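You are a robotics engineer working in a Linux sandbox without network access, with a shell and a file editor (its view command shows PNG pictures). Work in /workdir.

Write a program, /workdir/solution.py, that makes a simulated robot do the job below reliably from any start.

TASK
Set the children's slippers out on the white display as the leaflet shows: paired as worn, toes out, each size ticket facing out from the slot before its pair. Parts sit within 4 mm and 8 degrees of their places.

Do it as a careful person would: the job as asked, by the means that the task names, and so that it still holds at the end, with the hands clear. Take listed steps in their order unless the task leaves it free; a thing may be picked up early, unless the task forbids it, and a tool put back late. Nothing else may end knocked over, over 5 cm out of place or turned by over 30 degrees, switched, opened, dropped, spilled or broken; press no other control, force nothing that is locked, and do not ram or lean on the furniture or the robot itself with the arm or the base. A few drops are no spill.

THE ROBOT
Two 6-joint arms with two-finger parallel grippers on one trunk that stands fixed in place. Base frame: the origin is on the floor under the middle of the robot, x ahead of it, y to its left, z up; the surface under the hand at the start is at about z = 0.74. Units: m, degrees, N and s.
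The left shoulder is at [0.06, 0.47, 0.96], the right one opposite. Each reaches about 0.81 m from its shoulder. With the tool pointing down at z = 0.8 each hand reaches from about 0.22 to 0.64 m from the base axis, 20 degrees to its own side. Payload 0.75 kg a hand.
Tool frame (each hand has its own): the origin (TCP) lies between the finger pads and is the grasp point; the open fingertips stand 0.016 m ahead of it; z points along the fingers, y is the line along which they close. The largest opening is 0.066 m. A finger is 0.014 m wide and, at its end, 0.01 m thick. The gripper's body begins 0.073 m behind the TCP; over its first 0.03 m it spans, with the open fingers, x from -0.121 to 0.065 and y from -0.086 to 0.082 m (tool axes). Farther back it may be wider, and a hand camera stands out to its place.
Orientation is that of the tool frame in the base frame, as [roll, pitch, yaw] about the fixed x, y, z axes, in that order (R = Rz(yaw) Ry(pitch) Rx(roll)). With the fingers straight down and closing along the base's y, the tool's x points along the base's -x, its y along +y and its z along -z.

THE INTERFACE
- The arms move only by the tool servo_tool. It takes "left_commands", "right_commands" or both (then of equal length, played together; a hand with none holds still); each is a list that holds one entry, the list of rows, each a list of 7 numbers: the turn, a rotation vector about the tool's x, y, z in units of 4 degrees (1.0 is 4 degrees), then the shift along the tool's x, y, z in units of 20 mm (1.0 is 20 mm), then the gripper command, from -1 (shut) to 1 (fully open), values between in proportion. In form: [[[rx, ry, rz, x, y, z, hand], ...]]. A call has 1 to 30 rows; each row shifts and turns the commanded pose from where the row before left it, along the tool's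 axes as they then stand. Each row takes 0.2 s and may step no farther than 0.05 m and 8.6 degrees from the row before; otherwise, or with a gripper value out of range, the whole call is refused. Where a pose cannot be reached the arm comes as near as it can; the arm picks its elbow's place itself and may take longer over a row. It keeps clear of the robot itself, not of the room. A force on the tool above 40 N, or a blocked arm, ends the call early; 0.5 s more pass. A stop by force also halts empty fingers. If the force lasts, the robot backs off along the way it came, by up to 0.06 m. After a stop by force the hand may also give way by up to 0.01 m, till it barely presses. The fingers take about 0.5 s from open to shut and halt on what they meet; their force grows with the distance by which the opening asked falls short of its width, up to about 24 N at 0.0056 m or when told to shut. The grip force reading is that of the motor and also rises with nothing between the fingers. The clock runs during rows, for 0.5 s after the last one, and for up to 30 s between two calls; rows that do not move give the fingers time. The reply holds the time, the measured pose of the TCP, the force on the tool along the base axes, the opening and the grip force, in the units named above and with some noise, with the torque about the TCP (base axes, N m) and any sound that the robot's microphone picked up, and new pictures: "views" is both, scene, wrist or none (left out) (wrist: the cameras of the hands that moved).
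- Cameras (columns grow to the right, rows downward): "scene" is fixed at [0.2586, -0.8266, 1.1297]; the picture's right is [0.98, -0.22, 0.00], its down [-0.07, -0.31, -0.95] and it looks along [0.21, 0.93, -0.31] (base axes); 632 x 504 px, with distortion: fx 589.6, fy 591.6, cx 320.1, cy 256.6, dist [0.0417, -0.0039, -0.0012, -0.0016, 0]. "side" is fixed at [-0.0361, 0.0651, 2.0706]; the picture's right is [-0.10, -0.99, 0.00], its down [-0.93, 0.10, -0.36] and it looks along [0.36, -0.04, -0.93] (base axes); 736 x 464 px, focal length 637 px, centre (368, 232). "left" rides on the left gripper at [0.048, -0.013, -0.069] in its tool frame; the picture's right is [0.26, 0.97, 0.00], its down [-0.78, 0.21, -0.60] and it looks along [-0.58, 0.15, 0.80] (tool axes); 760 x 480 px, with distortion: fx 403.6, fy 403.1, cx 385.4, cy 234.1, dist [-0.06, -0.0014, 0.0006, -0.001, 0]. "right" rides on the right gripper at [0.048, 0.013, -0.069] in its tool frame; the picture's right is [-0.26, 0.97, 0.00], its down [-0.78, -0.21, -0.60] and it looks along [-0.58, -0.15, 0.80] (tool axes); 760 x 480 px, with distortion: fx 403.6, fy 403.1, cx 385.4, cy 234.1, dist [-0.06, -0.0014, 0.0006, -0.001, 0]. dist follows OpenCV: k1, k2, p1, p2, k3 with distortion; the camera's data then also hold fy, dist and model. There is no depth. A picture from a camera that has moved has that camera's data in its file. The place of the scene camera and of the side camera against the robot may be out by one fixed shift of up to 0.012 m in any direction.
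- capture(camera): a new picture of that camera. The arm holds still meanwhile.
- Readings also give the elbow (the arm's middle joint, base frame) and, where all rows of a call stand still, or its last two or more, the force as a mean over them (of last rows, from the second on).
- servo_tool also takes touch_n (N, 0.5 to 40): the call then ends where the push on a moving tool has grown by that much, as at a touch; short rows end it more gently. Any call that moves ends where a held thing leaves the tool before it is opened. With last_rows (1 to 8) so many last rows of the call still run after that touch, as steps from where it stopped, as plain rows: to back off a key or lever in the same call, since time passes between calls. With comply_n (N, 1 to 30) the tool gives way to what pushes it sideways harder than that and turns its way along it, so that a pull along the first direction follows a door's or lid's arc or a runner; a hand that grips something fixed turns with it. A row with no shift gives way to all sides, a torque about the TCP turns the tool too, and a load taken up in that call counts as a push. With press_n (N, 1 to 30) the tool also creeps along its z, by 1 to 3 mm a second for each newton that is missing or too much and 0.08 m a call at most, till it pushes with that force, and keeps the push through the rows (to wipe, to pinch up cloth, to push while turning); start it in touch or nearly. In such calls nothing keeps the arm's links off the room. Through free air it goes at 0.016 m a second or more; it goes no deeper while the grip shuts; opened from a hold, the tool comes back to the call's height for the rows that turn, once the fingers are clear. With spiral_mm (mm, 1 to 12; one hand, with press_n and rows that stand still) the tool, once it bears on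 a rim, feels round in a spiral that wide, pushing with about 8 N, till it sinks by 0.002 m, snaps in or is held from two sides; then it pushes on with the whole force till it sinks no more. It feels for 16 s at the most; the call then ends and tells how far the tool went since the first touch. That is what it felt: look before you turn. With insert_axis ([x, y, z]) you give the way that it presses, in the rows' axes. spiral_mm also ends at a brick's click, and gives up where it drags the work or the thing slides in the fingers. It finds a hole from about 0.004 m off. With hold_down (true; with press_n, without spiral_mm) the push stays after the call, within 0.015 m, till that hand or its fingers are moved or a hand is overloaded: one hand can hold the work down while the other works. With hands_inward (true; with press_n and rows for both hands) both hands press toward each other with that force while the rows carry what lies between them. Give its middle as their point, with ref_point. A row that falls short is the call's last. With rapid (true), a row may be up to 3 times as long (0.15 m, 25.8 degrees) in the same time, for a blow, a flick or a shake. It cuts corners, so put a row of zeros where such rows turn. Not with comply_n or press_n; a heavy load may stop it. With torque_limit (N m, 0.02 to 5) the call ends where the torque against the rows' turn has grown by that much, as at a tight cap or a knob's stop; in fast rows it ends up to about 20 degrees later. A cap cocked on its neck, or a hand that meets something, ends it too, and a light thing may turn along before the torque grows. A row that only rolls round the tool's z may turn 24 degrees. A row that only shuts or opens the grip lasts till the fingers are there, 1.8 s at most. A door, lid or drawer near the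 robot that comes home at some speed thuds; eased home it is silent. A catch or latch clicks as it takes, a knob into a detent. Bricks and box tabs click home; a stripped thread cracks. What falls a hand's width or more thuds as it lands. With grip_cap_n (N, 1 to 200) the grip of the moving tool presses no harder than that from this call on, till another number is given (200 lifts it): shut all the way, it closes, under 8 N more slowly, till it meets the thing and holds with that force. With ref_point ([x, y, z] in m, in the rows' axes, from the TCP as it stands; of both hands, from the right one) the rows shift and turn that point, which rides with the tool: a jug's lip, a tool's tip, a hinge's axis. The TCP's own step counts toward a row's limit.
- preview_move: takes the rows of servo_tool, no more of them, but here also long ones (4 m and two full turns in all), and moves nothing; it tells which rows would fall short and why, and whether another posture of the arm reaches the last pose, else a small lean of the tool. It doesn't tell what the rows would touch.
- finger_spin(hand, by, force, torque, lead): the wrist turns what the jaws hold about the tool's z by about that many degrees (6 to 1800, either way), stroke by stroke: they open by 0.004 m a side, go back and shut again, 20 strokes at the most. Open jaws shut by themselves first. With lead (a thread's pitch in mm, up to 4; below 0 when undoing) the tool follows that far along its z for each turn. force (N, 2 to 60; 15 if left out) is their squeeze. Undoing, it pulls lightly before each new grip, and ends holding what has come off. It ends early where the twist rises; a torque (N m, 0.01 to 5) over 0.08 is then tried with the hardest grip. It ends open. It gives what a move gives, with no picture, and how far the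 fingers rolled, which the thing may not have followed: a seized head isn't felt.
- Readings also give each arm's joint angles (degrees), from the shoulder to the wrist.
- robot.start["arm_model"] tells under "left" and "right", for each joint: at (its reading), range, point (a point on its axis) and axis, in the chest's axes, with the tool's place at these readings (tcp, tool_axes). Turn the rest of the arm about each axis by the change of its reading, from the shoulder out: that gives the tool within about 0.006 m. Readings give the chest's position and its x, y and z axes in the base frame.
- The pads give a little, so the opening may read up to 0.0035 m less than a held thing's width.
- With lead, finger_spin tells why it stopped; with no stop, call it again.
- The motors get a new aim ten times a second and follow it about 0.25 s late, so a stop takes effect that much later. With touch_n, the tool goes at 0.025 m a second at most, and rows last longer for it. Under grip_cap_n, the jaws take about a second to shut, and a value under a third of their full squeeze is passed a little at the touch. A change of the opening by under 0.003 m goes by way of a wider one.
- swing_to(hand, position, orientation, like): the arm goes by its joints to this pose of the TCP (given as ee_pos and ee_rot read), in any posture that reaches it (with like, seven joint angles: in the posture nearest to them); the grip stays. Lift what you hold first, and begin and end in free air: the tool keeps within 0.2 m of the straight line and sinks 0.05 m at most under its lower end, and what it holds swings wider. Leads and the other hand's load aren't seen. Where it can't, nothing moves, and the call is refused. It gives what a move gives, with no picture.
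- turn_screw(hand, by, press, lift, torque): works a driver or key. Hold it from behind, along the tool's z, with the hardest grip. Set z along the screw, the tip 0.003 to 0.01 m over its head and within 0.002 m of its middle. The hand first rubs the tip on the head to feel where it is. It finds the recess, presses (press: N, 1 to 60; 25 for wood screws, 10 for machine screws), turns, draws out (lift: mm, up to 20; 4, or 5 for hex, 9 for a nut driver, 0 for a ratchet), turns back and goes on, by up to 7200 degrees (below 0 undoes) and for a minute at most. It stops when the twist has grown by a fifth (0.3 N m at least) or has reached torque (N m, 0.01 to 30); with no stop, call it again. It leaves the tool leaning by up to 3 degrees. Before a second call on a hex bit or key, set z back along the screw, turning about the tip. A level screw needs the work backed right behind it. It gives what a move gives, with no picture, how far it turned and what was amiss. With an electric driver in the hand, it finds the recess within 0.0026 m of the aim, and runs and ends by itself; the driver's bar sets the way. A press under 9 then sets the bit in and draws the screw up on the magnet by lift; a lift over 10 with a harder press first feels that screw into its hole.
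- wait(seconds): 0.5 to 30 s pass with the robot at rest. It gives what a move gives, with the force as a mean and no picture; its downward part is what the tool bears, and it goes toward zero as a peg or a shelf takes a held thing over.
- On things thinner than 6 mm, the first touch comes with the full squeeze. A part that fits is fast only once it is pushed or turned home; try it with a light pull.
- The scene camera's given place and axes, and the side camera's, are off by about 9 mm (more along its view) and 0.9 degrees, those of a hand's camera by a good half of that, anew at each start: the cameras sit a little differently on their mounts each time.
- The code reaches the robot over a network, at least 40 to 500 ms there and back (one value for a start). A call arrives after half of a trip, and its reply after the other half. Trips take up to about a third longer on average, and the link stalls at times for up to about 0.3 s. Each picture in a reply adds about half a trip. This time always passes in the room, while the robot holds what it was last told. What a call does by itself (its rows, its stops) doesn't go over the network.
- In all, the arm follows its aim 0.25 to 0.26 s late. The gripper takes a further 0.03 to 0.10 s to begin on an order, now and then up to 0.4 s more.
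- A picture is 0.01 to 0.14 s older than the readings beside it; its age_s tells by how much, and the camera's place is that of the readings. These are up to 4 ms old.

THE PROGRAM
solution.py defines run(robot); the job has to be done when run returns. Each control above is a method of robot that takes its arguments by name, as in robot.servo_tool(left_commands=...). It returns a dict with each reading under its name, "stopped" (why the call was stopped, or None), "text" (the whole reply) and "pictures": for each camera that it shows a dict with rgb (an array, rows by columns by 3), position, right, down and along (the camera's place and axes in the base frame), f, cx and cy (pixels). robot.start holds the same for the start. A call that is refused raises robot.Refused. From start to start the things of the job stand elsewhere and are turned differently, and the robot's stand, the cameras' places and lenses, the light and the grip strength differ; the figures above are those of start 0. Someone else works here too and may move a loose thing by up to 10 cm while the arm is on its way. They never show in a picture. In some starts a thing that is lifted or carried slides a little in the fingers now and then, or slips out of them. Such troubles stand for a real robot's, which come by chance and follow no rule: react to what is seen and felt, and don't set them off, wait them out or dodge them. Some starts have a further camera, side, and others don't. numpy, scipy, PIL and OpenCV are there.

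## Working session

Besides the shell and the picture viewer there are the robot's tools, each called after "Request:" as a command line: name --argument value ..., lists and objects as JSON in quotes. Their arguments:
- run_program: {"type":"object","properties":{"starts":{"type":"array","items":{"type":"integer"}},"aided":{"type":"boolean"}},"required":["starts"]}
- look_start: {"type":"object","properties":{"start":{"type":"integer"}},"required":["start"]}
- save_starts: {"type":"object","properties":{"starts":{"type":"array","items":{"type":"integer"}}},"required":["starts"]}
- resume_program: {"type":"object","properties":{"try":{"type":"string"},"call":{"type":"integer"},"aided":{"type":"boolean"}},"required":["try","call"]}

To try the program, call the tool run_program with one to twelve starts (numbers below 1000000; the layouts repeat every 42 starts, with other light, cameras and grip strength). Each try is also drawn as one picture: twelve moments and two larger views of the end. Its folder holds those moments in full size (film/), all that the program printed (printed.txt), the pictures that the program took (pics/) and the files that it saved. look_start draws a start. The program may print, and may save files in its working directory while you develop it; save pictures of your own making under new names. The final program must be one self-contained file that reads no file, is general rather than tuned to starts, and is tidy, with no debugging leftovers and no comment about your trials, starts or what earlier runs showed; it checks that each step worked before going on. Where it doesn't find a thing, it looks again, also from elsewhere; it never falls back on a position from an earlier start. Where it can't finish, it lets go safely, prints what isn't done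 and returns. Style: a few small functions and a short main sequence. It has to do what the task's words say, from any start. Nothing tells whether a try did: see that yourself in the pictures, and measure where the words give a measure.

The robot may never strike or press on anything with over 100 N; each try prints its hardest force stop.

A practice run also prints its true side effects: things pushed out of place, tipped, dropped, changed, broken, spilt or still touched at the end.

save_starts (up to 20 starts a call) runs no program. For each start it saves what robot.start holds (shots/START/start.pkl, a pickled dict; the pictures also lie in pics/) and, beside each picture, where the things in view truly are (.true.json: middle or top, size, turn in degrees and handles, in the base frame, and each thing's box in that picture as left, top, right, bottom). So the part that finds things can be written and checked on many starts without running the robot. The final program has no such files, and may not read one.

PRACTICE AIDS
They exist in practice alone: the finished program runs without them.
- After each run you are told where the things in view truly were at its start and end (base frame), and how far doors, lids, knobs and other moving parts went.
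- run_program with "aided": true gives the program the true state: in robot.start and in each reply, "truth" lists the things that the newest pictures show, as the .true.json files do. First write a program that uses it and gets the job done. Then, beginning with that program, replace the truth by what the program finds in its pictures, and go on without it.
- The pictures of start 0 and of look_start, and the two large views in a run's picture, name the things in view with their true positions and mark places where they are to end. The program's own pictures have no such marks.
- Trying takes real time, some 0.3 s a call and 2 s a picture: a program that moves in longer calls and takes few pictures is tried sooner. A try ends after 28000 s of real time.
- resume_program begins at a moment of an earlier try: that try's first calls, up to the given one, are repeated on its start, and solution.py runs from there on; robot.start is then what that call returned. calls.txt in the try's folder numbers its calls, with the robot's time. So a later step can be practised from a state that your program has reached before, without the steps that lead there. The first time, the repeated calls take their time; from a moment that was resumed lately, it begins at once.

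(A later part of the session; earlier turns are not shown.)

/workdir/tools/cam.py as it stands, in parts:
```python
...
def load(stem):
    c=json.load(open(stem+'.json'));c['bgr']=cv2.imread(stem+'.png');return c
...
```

View /workdir/v/a.png

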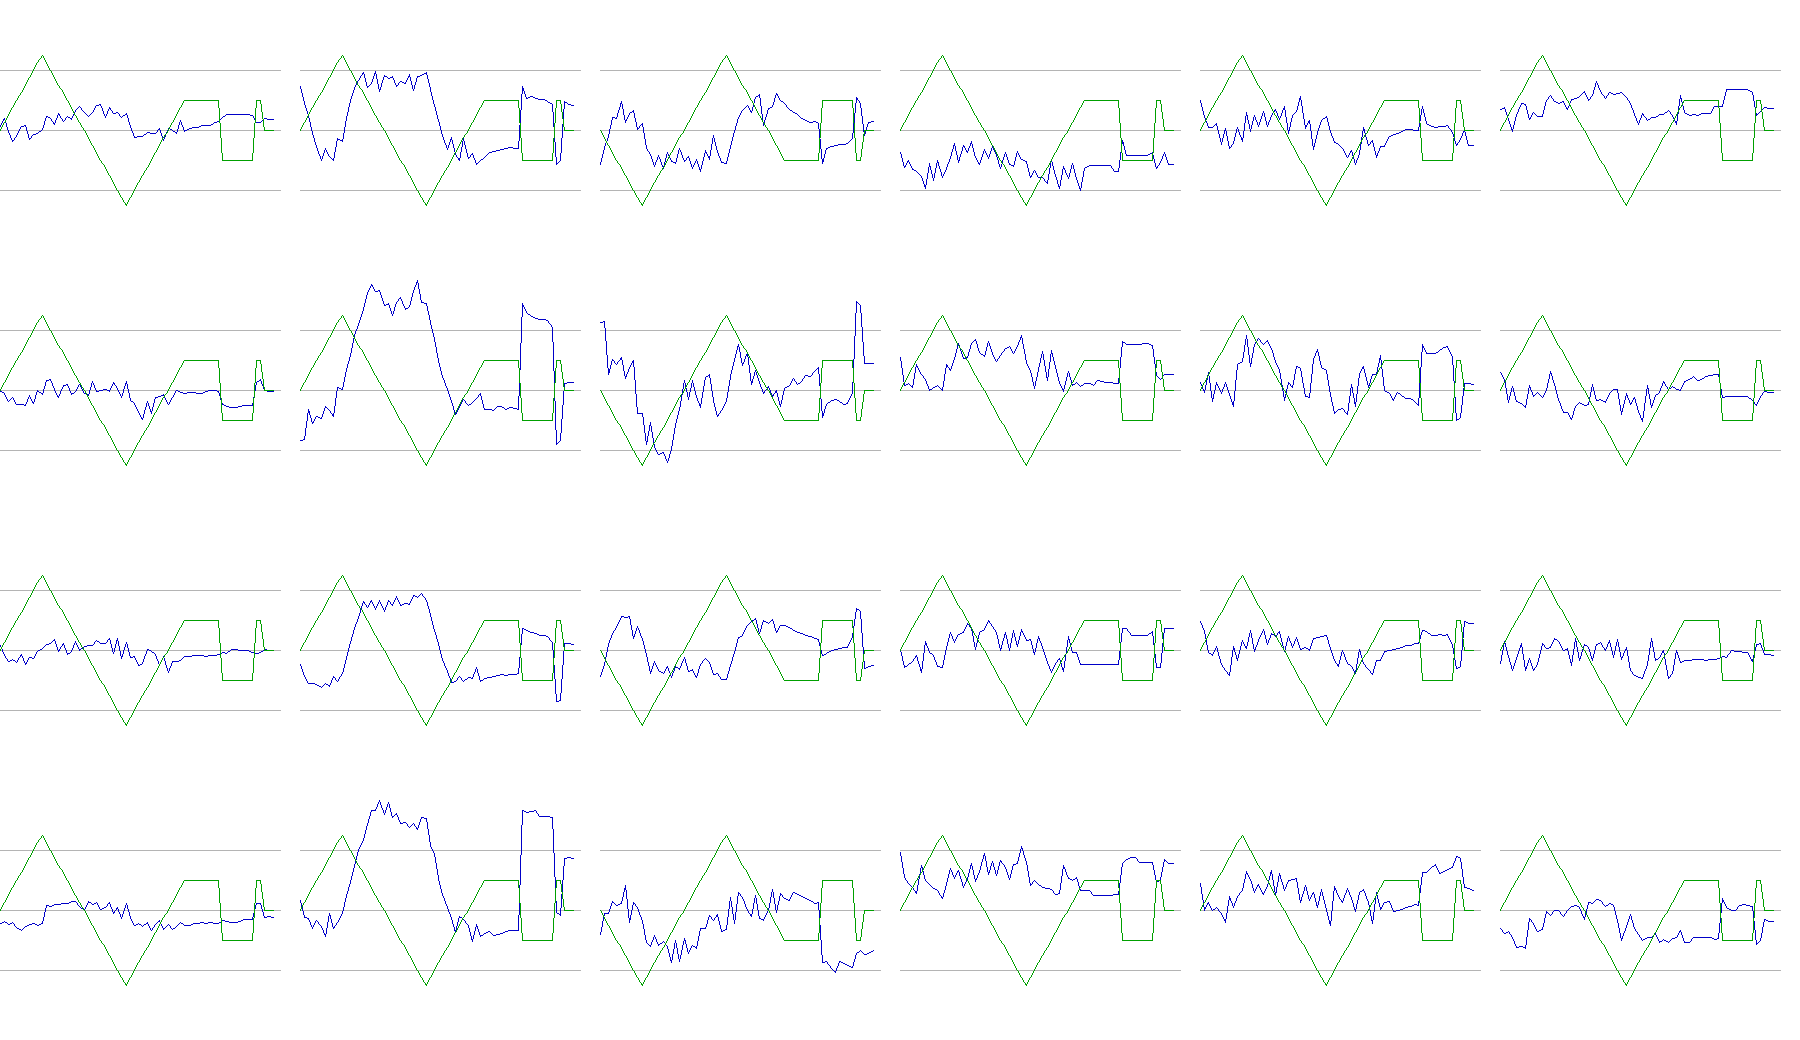

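```bash
cd /workdir && ls && cat lib0.py
```

```text
T007.npy
cal_007.pkl
disp.npy
hull.pkl
leaf.npy
leaf.pkl
lib0.py
mvs.pkl
pics
runs
sfm_007.pkl
shots
solution.py
start0
tmp.txt
tools
true_007.pkl
v
import numpy as np, cv2, pickle, time
from scipy.spatial.transform import Rotation as Rot
def pose(p,R):
    T=np.eye(4);T[:3,:3]=R;T[:3,3]=p;return T
def rd(r,h): return pose(r[h+'_ee_pos'],Rot.from_euler('xyz',r[h+'_ee_rot'],degrees=True).as_matrix())
def unit(v): v=np.array(v,float);return v/np.linalg.norm(v)
CAM={}
for h,s in (('left',1),('right',-1)):
    al=unit([-0.048,0.013*s,0.069]);rt=unit([0.26*s,0.97,0]);rt=unit(rt-al*(rt@al))
    CAM[h]=pose([0.048,-0.013*s,-0.069],np.c_[rt,np.cross(al,rt),al])
SH={'left':np.array([0.06,0.47,0.96]),'right':np.array([0.06,-0.47,0.96])}
def reach(h,T): return np.linalg.norm(T[:3,3]-0.2*T[:3,2]-SH[h])
def campose(eye,at,down):
    al=unit(np.array(at)-eye);dn=unit(np.array(down)-al*(al@down));return pose(eye,np.c_[np.cross(dn,al),dn,al])
def rows_to(A,B,g,step=0.03,ang=7):
    rv=Rot.from_matrix(A[:3,:3].T@B[:3,:3]).as_rotvec();d=B[:3,3]-A[:3,3]
    n=int(max(1,np.ceil(np.linalg.norm(d)/step),np.ceil(np.degrees(np.linalg.norm(rv))/ang)))
    rows=[]
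    for i in range(n):
        R=A[:3,:3]@Rot.from_rotvec(rv*i/n).as_matrix()
        rows.append([*np.degrees(rv/n)/4,*(R.T@d/n/0.02),g])
    return [[float(x) for x in r] for r in rows]
def err(A,B):
    return np.round((B[:3,3]-A[:3,3])*1000,1),np.round(np.degrees(Rot.from_matrix(B[:3,:3]@A[:3,:3].T).as_rotvec()),1)
DOWN=np.diag([-1.,1,-1])
def orient(az,tilt,roll=0):
    """tool leaning by tilt toward azimuth az; roll about own axis measured from the no-lean yaw=az"""
    return (Rot.from_euler('z',az,degrees=True)*Rot.from_euler('y',-tilt,degrees=True)*Rot.from_euler('z',roll,degrees=True)).as_matrix()@DOWN
class Dev:
    def __init__(s,robot):
        s.robot=robot;s.r=robot.start;s.cmd={h:rd(s.r,h) for h in SH};s.g={h:1 for h in SH};s.log=[];s.keep(s.r,'start')
    def keep(s,r,tag):
        s.log.append(dict(r,tag=tag,cmd={h:T.copy() for h,T in s.cmd.items()}))
    def go(s,h,T,g=None,tag='',step=0.03,**k):
        if g is not None: s.g[h]=g
        rows=rows_to(s.cmd[h],T,s.g[h],step)
        while rows:
            part,rows=rows[:30],rows[30:]
            kk=dict(k) 
            if rows: kk.pop('views',None)
            s.r=s.robot.servo_tool(**{h+'_commands':[part]},**kk)
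            if s.r['stopped']: print('STOP',tag,s.r['stopped']);break
        s.cmd[h]=T.copy() if not s.r['stopped'] else rd(s.r,h)
        s.keep(s.r,tag)
        return s.r
    def shot(s,h,tag='',cam=None):
        s.r=s.robot.wait(seconds=0.5)
        r=s.robot.capture(camera=cam or h);s.keep(dict(s.r,pictures=r['pictures']),tag)
    def look(s,h,T,tag='',g=None):
        if reach(h,T)>0.604: print('far',tag,reach(h,T));return
        s.go(h,T,g,tag);e=err(T,rd(s.r,h))
        if np.abs(e[0]).max()>12 or np.abs(e[1]).max()>3: print('off',tag,e)
        s.shot(h,tag)
    def save(s,name='log.pkl'):
        pickle.dump(s.log,open(name,'wb'))
def Rz(a): c,s=np.cos(a),np.sin(a);return np.array([[c,-s,0],[s,c,0],[0,0,1.]])
def Ry(a): c,s=np.cos(a),np.sin(a);return np.array([[c,0,s],[0,1,0],[-s,0,c]])
SG={'left':np.array([-1,1,1,-1,1,-1.]),'right':np.ones(6)}
LO=np.radians([-175,-104,12,-175,-105,-175]);HI=np.radians([175,70,178,175,126,175])
def qread(r,h): return np.radians(np.delete(r[h+'_joint angles'],2))*SG[h]
def fk(h,q):
    A=Rz(q[0]);R=A@Ry(q[1]+q[2])@Rz(q[3])@Ry(q[4])@Rz(q[5])
    return pose(SH[h]+A@(Ry(q[1])@[0.06,0,0.3]+Ry(q[1]+q[2])@[0,0,0.3])+0.2*R[:,2],R)
L1=np.hypot(.06,.3);OFF=np.arctan2(.06,.3)
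def ik(h,T):
    w=T[:3,3]-0.2*T[:3,2]-SH[h];d=np.linalg.norm(w)
    c=(d*d-L1*L1-.09)/(2*L1*.3)
    if abs(c)>1: return None
    e=np.arccos(c);q0=np.arctan2(w[1],w[0]);a=np.arctan2(np.hypot(w[0],w[1]),w[2])-np.arctan2(.3*np.sin(e),L1+.3*np.cos(e))
    M=(Rz(q0)@Ry(a+e)).T@T[:3,:3]
    q=np.array([q0,a-OFF,e+OFF,np.arctan2(M[1,2],M[0,2]),np.arccos(np.clip(M[2,2],-1,1)),np.arctan2(M[2,1],-M[2,0])])
    return q if (q>LO).all() and (q<HI).all() else None
BODY=np.array([[x,y,z] for x in(-.121,.065) for y in(-.086,.086) for z in (-.073,-.12)]+[[0,y,.016] for y in (-.043,.043)])
def low(T): return (BODY@T[:3,:3].T+T[:3,3])[:,2].min()
def jpath(h,A,B):
    qa,qb=ik(h,A),ik(h,B);n=int(np.abs(qb-qa).max()/np.radians(3.5))+1
    return [fk(h,qa+(qb-qa)*i/n) for i in range(1,n+1)]
def jgo(s,h,T,tag=''):
    P=[s.cmd[h]]+jpath(h,s.cmd[h],T);rows=sum((rows_to(a,b,s.g[h],.045,8) for a,b in zip(P,P[1:])),[])
    for i in range(0,len(rows),30):
        s.r=s.robot.servo_tool(**{h+'_commands':[rows[i:i+30]]})
        if s.r['stopped']: print('STOP',tag,s.r['stopped']);raise SystemExit
    s.cmd[h]=T.copy();e=err(T,rd(s.r,h))
    if np.abs(e[0]).max()>15 or np.abs(e[1]).max()>3: print('off',tag,e)
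Dev.jgo=jgo
def sample_views(h,n,seed,ylim,xlim=(0.33,0.66),dist=(0.17,0.36),maxang=62,zmin=0.85):
    rng=np.random.default_rng(seed);out=[]
    while len(out)<n:
        at=np.array([rng.uniform(*xlim),rng.uniform(*ylim),0.77]);az=rng.uniform(0,2*np.pi);th=np.radians(maxang)*np.sqrt(rng.uniform())
        v=np.array([np.sin(th)*np.cos(az),np.sin(th)*np.sin(az),np.cos(th)])
        b=rng.uniform(0,2*np.pi);C=campose(at+v*rng.uniform(*dist),at,np.array([np.cos(b),np.sin(b),0]))
        C[:3,:3]=C[:3,:3]@Rot.from_euler('x',-10,degrees=True).as_matrix()
        T=C@np.linalg.inv(CAM[h]);q=ik(h,T)
        if q is None or reach(h,T)>0.595 or low(T)<zmin or q[4]<0.35 or q[4]>2.1 or abs(q[3])>1.3 or abs(q[5])>2.8 or q[2]>2.4: continue
        if (BODY@T[:3,:3].T+T[:3,3])[:,0].max()>0.74: continue
        out.append((T,q))
    return out
def tour(d,h,views,tag,zmin=0.84):
    while views:
        q0=ik(h,d.cmd[h]);views.sort(key=lambda v:np.abs(v[1]-q0).sum())
        k=next((k for k,v in enumerate(views) if min(low(P) for P in jpath(h,d.cmd[h],v[0]))>zmin),None)
        if k is None: print('dropped',len(views));break
        T,q=views.pop(k);d.jgo(h,T,tag);d.shot(h,tag)
PARK={'left':pose([0.30,0.52,1.05],DOWN),'right':pose([0.30,-0.52,1.05],DOWN)}
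```

```bash
cd /workdir && for f in tools/tr.py tools/cam.py tools/sfm.py tools/kin.py tools/cal.py tools/ortho.py tools/mont.py; do echo "#### $f"; cat $f; done
```

```text
#### tools/tr.py
import json,glob,pickle,numpy as np
def truth(s):
    T={}
    for f in glob.glob(f'/workdir/shots/{s}/pics/*.true.json'):
        for t in json.load(open(f))['things']: T[t['name']]=t
    return T
def start(s): return pickle.load(open(f'/workdir/shots/{s}/start.pkl','rb'))
#### tools/cam.py
import numpy as np,cv2,json
def load(stem):
    c=json.load(open(stem+'.json'));c['bgr']=cv2.imread(stem+'.png');return c
def Kof(c): return np.array([[c['f'],0,c['cx']],[0,c.get('fy',c['f']),c['cy']],[0,0,1.]])
def Dof(c): return np.array(c.get('dist',[0,0,0,0,0]),float)
def Tof(c):
    R=np.c_[c['right'],c['down'],c['along']];u,_,v=np.linalg.svd(R);T=np.eye(4);T[:3,:3]=u@v;T[:3,3]=c['position'];return T
def ray(c,uv,T=None):
    T=Tof(c) if T is None else T
    n=cv2.undistortPoints(np.array(uv,float).reshape(-1,1,2),Kof(c),Dof(c)).reshape(-1,2)
    d=np.c_[n,np.ones(len(n))]@T[:3,:3].T;return T[:3,3],d/np.linalg.norm(d,axis=1,keepdims=True)
def proj(c,P,T=None):
    T=Tof(c) if T is None else T
    Q=(np.array(P,float).reshape(-1,3)-T[:3,3])@T[:3,:3]
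    x,y=Q[:,0]/Q[:,2],Q[:,1]/Q[:,2];k1,k2,p1,p2,_=Dof(c);r=x*x+y*y;s=1+k1*r+k2*r*r
    K=Kof(c)
    return np.c_[K[0,0]*(x*s+2*p1*x*y+p2*(r+2*x*x))+K[0,2],K[1,1]*(y*s+p1*(r+2*y*y)+2*p2*x*y)+K[1,2]]
def tri(obs):
    A=np.zeros((3,3));b=np.zeros(3)
    for o in obs:
        p,d=ray(*o);d=d[0];M=np.eye(3)-np.outer(d,d);A+=M;b+=M@p
    return np.linalg.solve(A,b)
def onz(c,uv,z,T=None):
    p,d=ray(c,uv,T);return p+d*((z-p[2])/d[:,2:3])
#### tools/sfm.py
import sys,pickle,numpy as np,cv2,time
sys.path.insert(0,'/workdir/tools');sys.path.insert(0,'/workdir')
from cam import *
from scipy.spatial.transform import Rotation as Rot
import scipy.sparse as sp
from scipy.sparse.linalg import spsolve
def views(run,cams=('left','right')):
    L=pickle.load(open(f'/workdir/runs/{run}/log.pkl','rb'));V=[]
    for r in L:
        for c,p in r['pictures'].items():
            if c in cams: V.append(dict(p,cam=c,r={k:v for k,v in r.items() if k!='pictures'},T0=Tof(p)))
    return V
def fingermask(V,c):
    g=np.array([cv2.cvtColor(v['rgb'],cv2.COLOR_RGB2GRAY) for v in V if v['cam']==c])
    m=(np.percentile(g,85,axis=0)<55).astype(np.uint8)
    return cv2.dilate(m,np.ones((13,13)))==0
def norm(v,uv): return cv2.undistortPoints(np.array(uv,float).reshape(-1,1,2),Kof(v),Dof(v)).reshape(-1,2)
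def tracks(V,nn=14):
    sift=cv2.SIFT_create(1500,contrastThreshold=0.015);M={c:fingermask(V,c) for c in set(v['cam'] for v in V)}
    for v in V:
        g=cv2.cvtColor(v['rgb'],cv2.COLOR_RGB2GRAY);g=(255*(g/255.)**0.7).astype(np.uint8)
        k,d=sift.detectAndCompute(g,M[v['cam']].astype(np.uint8)*255);v['uv']=np.array([p.pt for p in k])-0.25;d=np.sqrt(d/d.sum(1,keepdims=True));v['d']=d;v['n']=norm(v,v['uv'])
        T=v['T0'];v['at']=T[:3,3]+T[:3,2]*min(.4,(T[2,3]-.77)/max(.2,-T[2,2]))
    pairs=set()
    for i,v in enumerate(V):
        c=[np.linalg.norm(v['at']-w['at'])+np.linalg.norm(v['T0'][:3,3]-w['T0'][:3,3]) for w in V]
        pairs|={(min(i,j),max(i,j)) for j in np.argsort(c)[1:nn+1]}
    E=[]
    for i,j in pairs:
        a,b=V[i],V[j];S=a['d']@b['d'].T;k=S.argmax(1);s=np.partition(S,-2,axis=1)
        ok=(np.sqrt(2-2*s[:,-1].clip(0,1))<0.8*np.sqrt(2-2*s[:,-2].clip(0,1)))&(S.argmax(0)[k]==np.arange(len(k)))
        ia=np.nonzero(ok)[0];ib=k[ia]
        if len(ia)<12: continue
        pa,da=ray(a,a['uv'][ia],a['T0']);pb,db=ray(b,b['uv'][ib],b['T0']);n=np.cross(da,db);dist=np.abs(n@(pb-pa))/(np.linalg.norm(n,axis=1)+1e-9)
        ia,ib=ia[dist<0.05],ib[dist<0.05]
        if len(ia)<12: continue
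        e,m=cv2.findEssentialMat(a['n'][ia],b['n'][ib],np.eye(3),cv2.RANSAC,0.999,1.2/403)
        if m is None or m.sum()<12: continue
        m=m.ravel()>0;E.append((m.sum(),i,j,ia[m],ib[m]))
    par={};mem={}
    def find(x):
        while par.setdefault(x,x)!=x: x=par[x]
        return x
    for _,i,j,ia,ib in sorted(E,key=lambda e:-e[0]):
        for a,b in zip(ia,ib):
            x,y=find((i,a)),find((j,b))
            if x==y: continue
            mx,my=mem.get(x,{x[0]:x[1]}),mem.get(y,{y[0]:y[1]})
            if set(mx)&set(my): continue
            par[y]=x;mem[x]={**mx,**my};mem.pop(y,None)
    return [m for m in mem.values() if len(m)>=3]
def skew(v):
    S=np.zeros(v.shape[:-1]+(3,3));S[...,0,1]=-v[...,2];S[...,0,2]=v[...,1];S[...,1,0]=v[...,2];S[...,1,2]=-v[...,0];S[...,2,0]=-v[...,1];S[...,2,1]=v[...,0];return S
def triang(Ts,ci,pi,n,w=None):
    d=np.einsum('nij,nj->ni',Ts[ci,:3,:3],np.c_[n,np.ones(len(n))]);d/=np.linalg.norm(d,axis=1,keepdims=True)
    M=np.eye(3)-d[:,:,None]*d[:,None,:]
    if w is not None: M=M*w[:,None,None]
    A=np.zeros((pi.max()+1,3,3));b=np.zeros((pi.max()+1,3));np.add.at(A,pi,M);np.add.at(b,pi,np.einsum('nij,nj->ni',M,Ts[ci,:3,3]))
    return np.linalg.solve(A+1e-9*np.eye(3),b[...,None])[...,0]
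def ba(Ts,T0,X,ci,pi,n,scales,sp_=0.01,sr=0.06):
    nc=len(Ts);npt=len(X)
    for sc in scales:
        R=Ts[ci,:3,:3];D=X[pi]-Ts[ci,:3,3];Q=np.einsum('nji,nj->ni',R,D);z=np.maximum(Q[:,2],.02)
        r=(Q[:,:2]/z[:,None]-n)*403;e=np.linalg.norm(r,axis=1);w=1/(1+(e/sc)**2)/max(sc,.5)*(Q[:,2]>.03);w=np.sqrt(w)/np.sqrt(max(sc,.5))
        P=np.zeros((len(n),2,3));P[:,0,0]=P[:,1,1]=403/z;P[:,:,2]=-403*Q[:,:2]/z[:,None]**2
        Jx=P@R.transpose(0,2,1)*w[:,None,None];Jc=np.concatenate([-Jx,Jx@skew(D)],2);r=r*w[:,None]
        rows=np.arange(2*len(n)).reshape(-1,2,1)
        A=sp.csr_matrix((Jc.ravel(),(np.broadcast_to(rows,Jc.shape).ravel(),np.broadcast_to(ci[:,None,None]*6+np.arange(6),Jc.shape).ravel())),(2*len(n),6*nc))
        B=sp.csr_matrix((Jx.ravel(),(np.broadcast_to(rows,Jx.shape).ravel(),np.broadcast_to(pi[:,None,None]*3+np.arange(3),Jx.shape).ravel())),(2*len(n),3*npt))
        H=np.zeros((npt,3,3));np.add.at(H,pi,Jx.transpose(0,2,1)@Jx);Hi=sp.bsr_matrix((np.linalg.inv(H+np.eye(3)*100),np.arange(npt),np.arange(npt+1))).tocsr()
        pr=np.c_[Ts[:,:3,3]-T0[:,:3,3],Rot.from_matrix(Ts[:,:3,:3]@T0[:,:3,:3].transpose(0,2,1)).as_rotvec()].ravel();pw=np.tile([sp_**-2]*3+[sr**-2]*3,nc)
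        W=A.T@B;gb=B.T@r.ravel();S=(A.T@A-W@Hi@W.T).toarray()+np.diag(pw)
        dc=-np.linalg.solve(S,A.T@r.ravel()+pw*pr-W@(Hi@gb));dx=-Hi@(gb+W.T@dc);dc=dc.reshape(-1,6)
        Ts[:,:3,3]+=dc[:,:3];Ts[:,:3,:3]=Rot.from_rotvec(dc[:,3:]).as_matrix()@Ts[:,:3,:3];X+=dx.reshape(-1,3)
    return e
def solve(V):
    tr=tracks(V)
    ci=np.array([i for t in tr for i in t]);pi=np.array([k for k,t in enumerate(tr) for i in t]);n=np.array([V[i]['n'][a] for t in tr for i,a in t.items()])
    T0=np.array([v['T0'] for v in V]);Ts=T0.copy()
    for sc in ([30,30,20,20,10,10],[10,5,5,3,3,2],[3,2,2,1,1,1,1,.7,.7,.7]):
        X=triang(Ts,ci,pi,n);e=ba(Ts,T0,X,ci,pi,n,sc);print(len(tr),len(n),np.median(e),(e<1.5).mean())
    for i,v in enumerate(V):
        v['T']=Ts[i];v['nin']=int((e[ci==i]<1.5).sum());v['nall']=int((ci==i).sum());del v['d']
    good=np.bincount(pi,e<1)>=4
    return X[good]
if __name__=='__main__':
    V=views(sys.argv[1]);X=solve(V);pickle.dump((V,X),open(f'/workdir/sfm_{sys.argv[1][:3]}.pkl','wb'))
    print([(v['nin'],v['nall']) for v in V])
#### tools/kin.py
import sys,pickle;sys.path.insert(0,'/workdir/tools');sys.path.insert(0,'/workdir')
from lib0 import *
from cam import *
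from scipy.optimize import least_squares
def chain(h,q):
    A=Rz(q[0]);B=A@Ry(q[1]+q[2]);C=B@Rz(q[3]);D=C@Ry(q[4]);e=SH[h]+A@Ry(q[1])@[.06,0,.3];w=e+.3*B[:,2]
    return np.array([SH[h],SH[h],e,w,w,w]),np.array([A[:,2],A[:,1],A[:,1],B[:,2],C[:,1],D[:,2]]),D@Rz(q[5])
def torque(h,q):
    P,Ax,R=chain(h,q)
    ms=[(0.8,(P[1]+P[2])*.5,1),(0.75,(P[2]+P[3])*.5,2),(0.8,P[3]+0.09*R[:,2]-0.01*R[:,0],5)]
    return np.array([sum(Ax[j]@np.cross(c-P[j],[0,0,-9.81*m]) for m,c,k in ms if k>=j) for j in range(6)])
def exp(x): return pose(x[:3],Rot.from_rotvec(x[3:6]).as_matrix())
def dlog(A,B): return np.r_[B[:3,3]-A[:3,3],Rot.from_matrix(B[:3,:3]@A[:3,:3].T).as_rotvec()]
if __name__=='__main__':
    V,X=pickle.load(open(sys.argv[1],'rb'));V=[v for v in V if v['nin']>60]
    for v in V:
        h=v['cam'];v['q']=ik(h,rd(v['r'],h));v['tau']=torque(h,v['q']);v['dq']=ik(h,v['r']['cmd'][h])-v['q']
    e=np.array([dlog(v['T0'],v['T']) for v in V]);print('raw rms mm',e[:,:3].std(0)*1e3,'deg',np.degrees(e[:,3:].std(0)),np.degrees(np.linalg.norm(e[:,3:],axis=1)).mean())
    def model(x,v,use):
        h=v['cam'];p=x[7:].reshape(2,-1)[int(h=='right')]
        q=v['q']+p[6:12]+use[0]*p[12:18]*v['tau']+use[1]*p[18:24]*np.tanh(v['tau']/0.05)+use[2]*p[24:30]*np.tanh(v['dq']/0.003)
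        T=v['T'].copy();T[:3,3]=(T[:3,3]-[.5,0,.8])*(1+x[6])+[.5,0,.8]
        return fk(h,q)@CAM[h]@exp(p[:6]),exp(x[:6])@T,q
    np.set_printoptions(precision=2,suppress=True,linewidth=170)
    for use in ((0,0,0),(1,0,0),(1,1,0),(1,1,1)):
        f=lambda x:np.r_[np.concatenate([dlog(*model(x,v,use)[:2])*[1e3,1e3,1e3,200,200,200] for v in V]),x*20]
        s=least_squares(f,np.zeros(67),loss='soft_l1');x=s.x;e=s.fun[:-67].reshape(-1,6)
        print(use,'rms mm',e[:,:3].std(0),'deg',np.degrees(e[:,3:].std(0)/200),'gauge',x[:3]*1e3,np.degrees(x[3:6]),x[6]*100)
        for p in x[7:].reshape(2,-1): print('  mount',p[:3]*1e3,np.degrees(p[3:6]),'\n  off',np.degrees(p[6:12]),'comp',np.degrees(p[12:18]),'\n  lash',np.degrees(p[18:24]),'dir',np.degrees(p[24:30]))
    out=[]
    for v in V:
        h=v['cam'];A,B,q=model(x,v,use);p=x[7:].reshape(2,-1)[int(h=='right')];qq=ik(h,B@np.linalg.inv(CAM[h]@exp(p[:6])))
        if qq is not None: out.append((h,v['q'],v['tau'],v['dq'],qq-v['q']))
    im=np.full((4*200,6*250,3),255,np.uint8)
    for h,q,t,dq,e in out:
        for j in range(6):
            for k,xx in enumerate((t[j]/[1,6,4,.7,.8,.1][j],dq[j]/0.03)):
                cv2.circle(im,(int(j*250+125+xx*110),int((2*(h=='right')+k)*200+100-np.degrees(e[j])*20)),2,(0,0,200) if k else (200,0,0),-1)
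    for k in range(4): cv2.line(im,(0,k*200+100),(1500,k*200+100),(0,0,0))
    for j in range(6): cv2.line(im,(j*250+125,0),(j*250+125,800),(0,0,0))
    cv2.imwrite('/workdir/v/a.png',im)
#### tools/cal.py
from kin import *
def fit(V):
    W=[v for v in V if v['nin']>60]
    for v in V: v['q']=ik(v['cam'],rd(v['r'],v['cam']))
    def model(x,v):
        h=v['cam'];p=x[7:].reshape(2,-1)[int(h=='right')];return fk(h,v['q']+p[6:12])@CAM[h]@exp(p[:6])
    def gauge(x,T):
        T=T.copy();T[:3,3]=(T[:3,3]-[.5,0,.8])*(1+x[6])+[.5,0,.8];return exp(x[:6])@T
    pw=np.r_[np.zeros(7),np.tile([.3/.006]*3+[.3/.007]*3+[.3/.03]*6,2)]
    f=lambda x:np.r_[np.concatenate([dlog(model(x,v),gauge(x,v['T']))*[1e3,1e3,1e3,200,200,200] for v in W]),x*pw]
    x=least_squares(f,np.zeros(31),method='lm').x
    for v in V:
        v['Tk']=model(x,v);v['Tb']=gauge(x,v['T']) if v['nin']>60 else v['Tk'];v['mount']=CAM[v['cam']]@exp(x[7:].reshape(2,-1)[int(v['cam']=='right')][:6])
    return x,gauge
if __name__=='__main__':
    V,X=pickle.load(open(sys.argv[1],'rb'));x,g=fit(V);X=np.array([g(x,pose(p,np.eye(3)))[:3,3] for p in X])
    print(np.round(x[7:].reshape(2,-1)*([1e3]*3+[57.3]*9),2))
    pickle.dump((V,X),open(sys.argv[1].replace('sfm','cal'),'wb'))
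#### tools/ortho.py
import sys,pickle;sys.path.insert(0,'/workdir/tools');sys.path.insert(0,'/workdir')
from cam import *
from mont import mont
from sfm import fingermask
def loadcal(f):
    V,X=pickle.load(open(f,'rb'));M={c:fingermask(V,c) for c in('left','right')}
    for v in V: v['m']=M[v['cam']]
    return V,X
def sample(v,P,img,key='Tb'):
    T=v[key];sh=P.shape[:-1];P=P.reshape(-1,3);D=P-T[:3,3];d=np.linalg.norm(D,axis=1);ok=D@T[:3,2]>.6*d
    u=proj(v,P,T).astype(np.float32);u[~ok]=-9;n=len(u);pad=(-n)%1000;u=np.r_[u,np.zeros((pad,2),np.float32)].reshape(-1,1000,2)
    val=cv2.remap(img,u[...,0],u[...,1],cv2.INTER_LINEAR);m=cv2.remap(v['m'].astype(np.uint8),u[...,0],u[...,1],cv2.INTER_NEAREST)
    val=val.reshape(-1,*img.shape[2:])[:n].reshape(sh+img.shape[2:]);return val,m.ravel()[:n].reshape(sh)>0,(D/d[:,None]).reshape(sh+(3,)),d.reshape(sh)
def composite(V,P,n=(0,0,1),p=6):
    acc=np.zeros(P.shape[:-1]+(3,));W=np.zeros(P.shape[:-1])+1e-12
    for v in V:
        val,m,d,r=sample(v,P,v['rgb']);w=m*np.clip(-d@np.array(n,float),0,1)**p/r**3;acc+=val*w[...,None];W+=w
    return (acc/W[...,None])[...,::-1].astype(np.uint8)
def grid(o,a,b,ra,rb,res):
    """rows along a, cols along b"""
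    A=np.arange(ra[0],ra[1],res*np.sign(ra[1]-ra[0]));B=np.arange(rb[0],rb[1],res*np.sign(rb[1]-rb[0]))
    return np.array(o)+A[:,None,None]*np.array(a)+B[None,:,None]*np.array(b)
def ticks(im,ra,rb,res,step,lines=False):
    im=im.copy()
    for ax,r in enumerate((ra,rb)):
        for t in np.arange(np.ceil(min(r)/step-1e-6)*step,max(r),step):
            k=int(round(abs(t-r[0])/res));L=max(im.shape) if lines else 8;ov=im.copy()
            if ax==0: cv2.line(ov,(0,k),(L,k),(0,255,255));cv2.putText(im,'%.0f'%(t*1e3),(9,k+4),0,.4,(0,255,255))
            else: cv2.line(ov,(k,0),(k,L),(0,255,255));cv2.putText(im,'%.0f'%(t*1e3),(k-12,20),0,.4,(0,255,255))
            if lines: im=cv2.addWeighted(im,.8,ov,.2,0)
            else: im=np.maximum(im,ov)
    return im
def gam(im,g=.65): return (255*(im/255.)**g).astype(np.uint8)
np.seterr(all='ignore')
def edgemaps(V,s=1.0):
    for v in V:
        g=np.log(cv2.GaussianBlur(v['rgb'].astype(np.float32),(0,0),s)+12);gx=cv2.Sobel(g,cv2.CV_32F,1,0)/8;gy=cv2.Sobel(g,cv2.CV_32F,0,1)/8
        m=np.sqrt((gx**2+gy**2).mean(2));v['e']=(np.clip(m-cv2.GaussianBlur(m,(0,0),1.6),0,None)/(m+.01)).astype(np.float32)
def section(V,P,axis,offs):
    acc=np.zeros(P.shape[:-1]);W=acc+1e-9
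    for v in V:
        for t in offs:
            c=P[P.shape[0]//2,P.shape[1]//2]+t*np.array(axis);D=c-v['Tb'][:3,3]
            if D@v['Tb'][:3,2]<.6*np.linalg.norm(D) or np.linalg.norm(D)>.36: continue
            val,m,d,r=sample(v,P+t*np.array(axis),v['e']);w=m/r**2;acc+=val*w;W+=w
    a=acc/W;a=(a-np.percentile(a,30))/(a.max()-np.percentile(a,30));return np.dstack([(255*a.clip(0,1)).astype(np.uint8)]*3)
#### tools/mont.py
import sys,cv2,numpy as np
def mont(ims,cols,w=None):
    H=max(i.shape[0] for i in ims);W=max(i.shape[1] for i in ims)
    rows=(len(ims)+cols-1)//cols
    o=np.zeros((rows*H,cols*W,3),np.uint8)
    for k,i in enumerate(ims):
        if i.ndim==2: i=np.dstack([i]*3)
        o[k//cols*H:k//cols*H+i.shape[0],k%cols*W:k%cols*W+i.shape[1]]=i
    if w: o=cv2.resize(o,(w,int(o.shape[0]*w/o.shape[1])),interpolation=cv2.INTER_AREA)
    return o
if __name__=='__main__':
    out=sys.argv[1];cols=int(sys.argv[2])
    cv2.imwrite(out,mont([cv2.imread(f) for f in sys.argv[3:]],cols))
```

View /workdir/start0/pics/000_side.png

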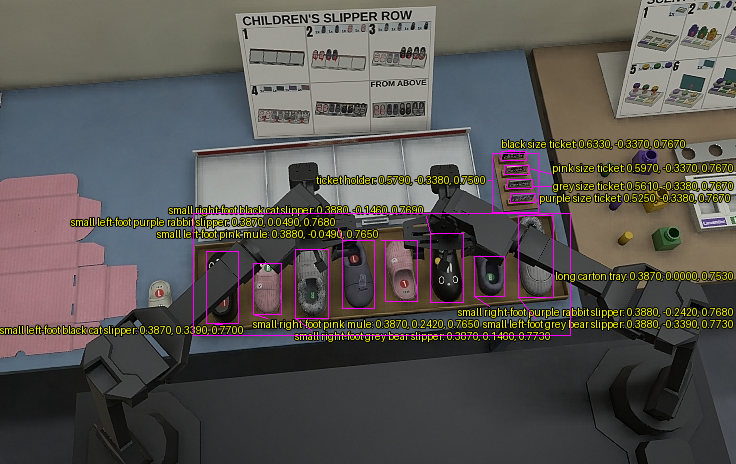

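View /workdir/start0/pics/000_scene.png

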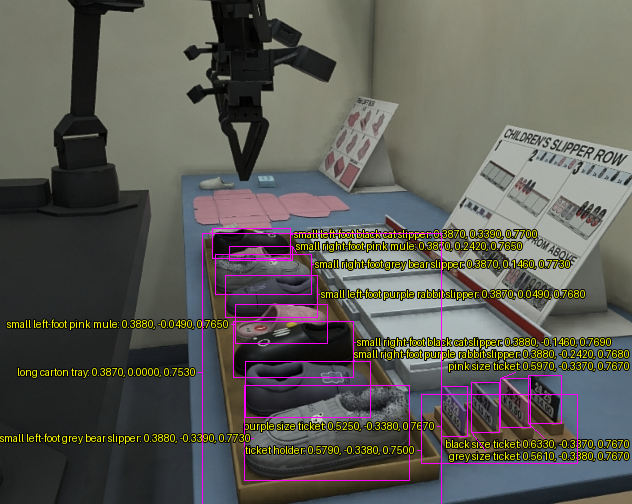

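```bash
cd /workdir && ls v runs runs/007* | head -100; cat shots/0/pics/*side*.true.json | head -c 1800
```

```text
runs:
004_start2
005_start0
006_start0
007_start0
008_start0
009_start0
010_start0
010_start7

runs/007_start0:
calls.txt
film
film.png
log.pkl
pics
printed.txt
solution.py

v:
a.png
scene.png
side.png
side1.png
side2.png
{"time_s": 0.0, "things": [{"name": "small right-foot pink mule", "centre": [0.387, 0.242, 0.765], "size": [0.058, 0.139, 0.041], "yaw": -95.0, "tilt": 0, "foot_top_z": [0.744, 0.785], "box": [253, 263, 281, 314]}, {"name": "small left-foot pink mule", "centre": [0.388, -0.049, 0.765], "size": [0.058, 0.139, 0.041], "yaw": 96.0, "tilt": 0, "foot_top_z": [0.744, 0.785], "box": [385, 240, 417, 301]}, {"name": "pink size ticket", "centre": [0.597, -0.337, 0.767], "size": [0.05, 0.003, 0.042], "yaw": -90.0, "tilt": 0, "foot_top_z": [0.746, 0.788], "box": [504, 165, 529, 174]}, {"name": "small right-foot purple rabbit slipper", "centre": [0.388, -0.242, 0.768], "size": [0.064, 0.15, 0.047], "yaw": 85.0, "tilt": 0, "foot_top_z": [0.744, 0.791], "box": [474, 256, 504, 296]}, {"name": "small left-foot purple rabbit slipper", "centre": [0.387, 0.049, 0.768], "size": [0.064, 0.15, 0.047], "yaw": -86.0, "tilt": 0, "foot_top_z": [0.744, 0.791], "box": [342, 240, 374, 308]}, {"name": "purple size ticket", "centre": [0.525, -0.338, 0.767], "size": [0.05, 0.003, 0.042], "yaw": -90.0, "tilt": 0, "foot_top_z": [0.746, 0.788], "box": [510, 193, 535, 202]}, {"name": "small right-foot black cat slipper", "centre": [0.388, -0.146, 0.769], "size": [0.067, 0.161, 0.051], "yaw": -93.0, "tilt": 0, "foot_top_z": [0.744, 0.795], "box": [430, 233, 463, 302]}, {"name": "small left-foot black cat slipper", "centre": [0.387, 0.339, 0.77], "size": [0.067, 0.161, 0.051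], "yaw": 94.0, "tilt": 0, "foot_top_z": [0.744, 0.795], "box": [206, 251, 238, 323]}, {"name": "black size ticket", "centre": [0.633, -0.337, 0.767], "size": [0.05, 0.003, 0.042], "yaw": -90.0, "tilt": 0, "foot_top_z": [0.746, 0.788], "box": [501, 151, 526, 160]}, {"name": "small right-foot grey bear slipper", "centre": [0.387, 0.146, 0.
```

```bash
cd /workdir && python -c "
import numpy as np,cv2
a=np.load('leaf.npy');print(a.shape,a.dtype)
a=a.astype(np.uint8) if a.max()>2 else (a*255).astype(np.uint8)
cv2.imwrite('v/a.png',cv2.resize(a,None,fx=.7,fy=.7,interpolation=cv2.INTER_AREA))"
```

```text
(650, 1700, 3) float64
```

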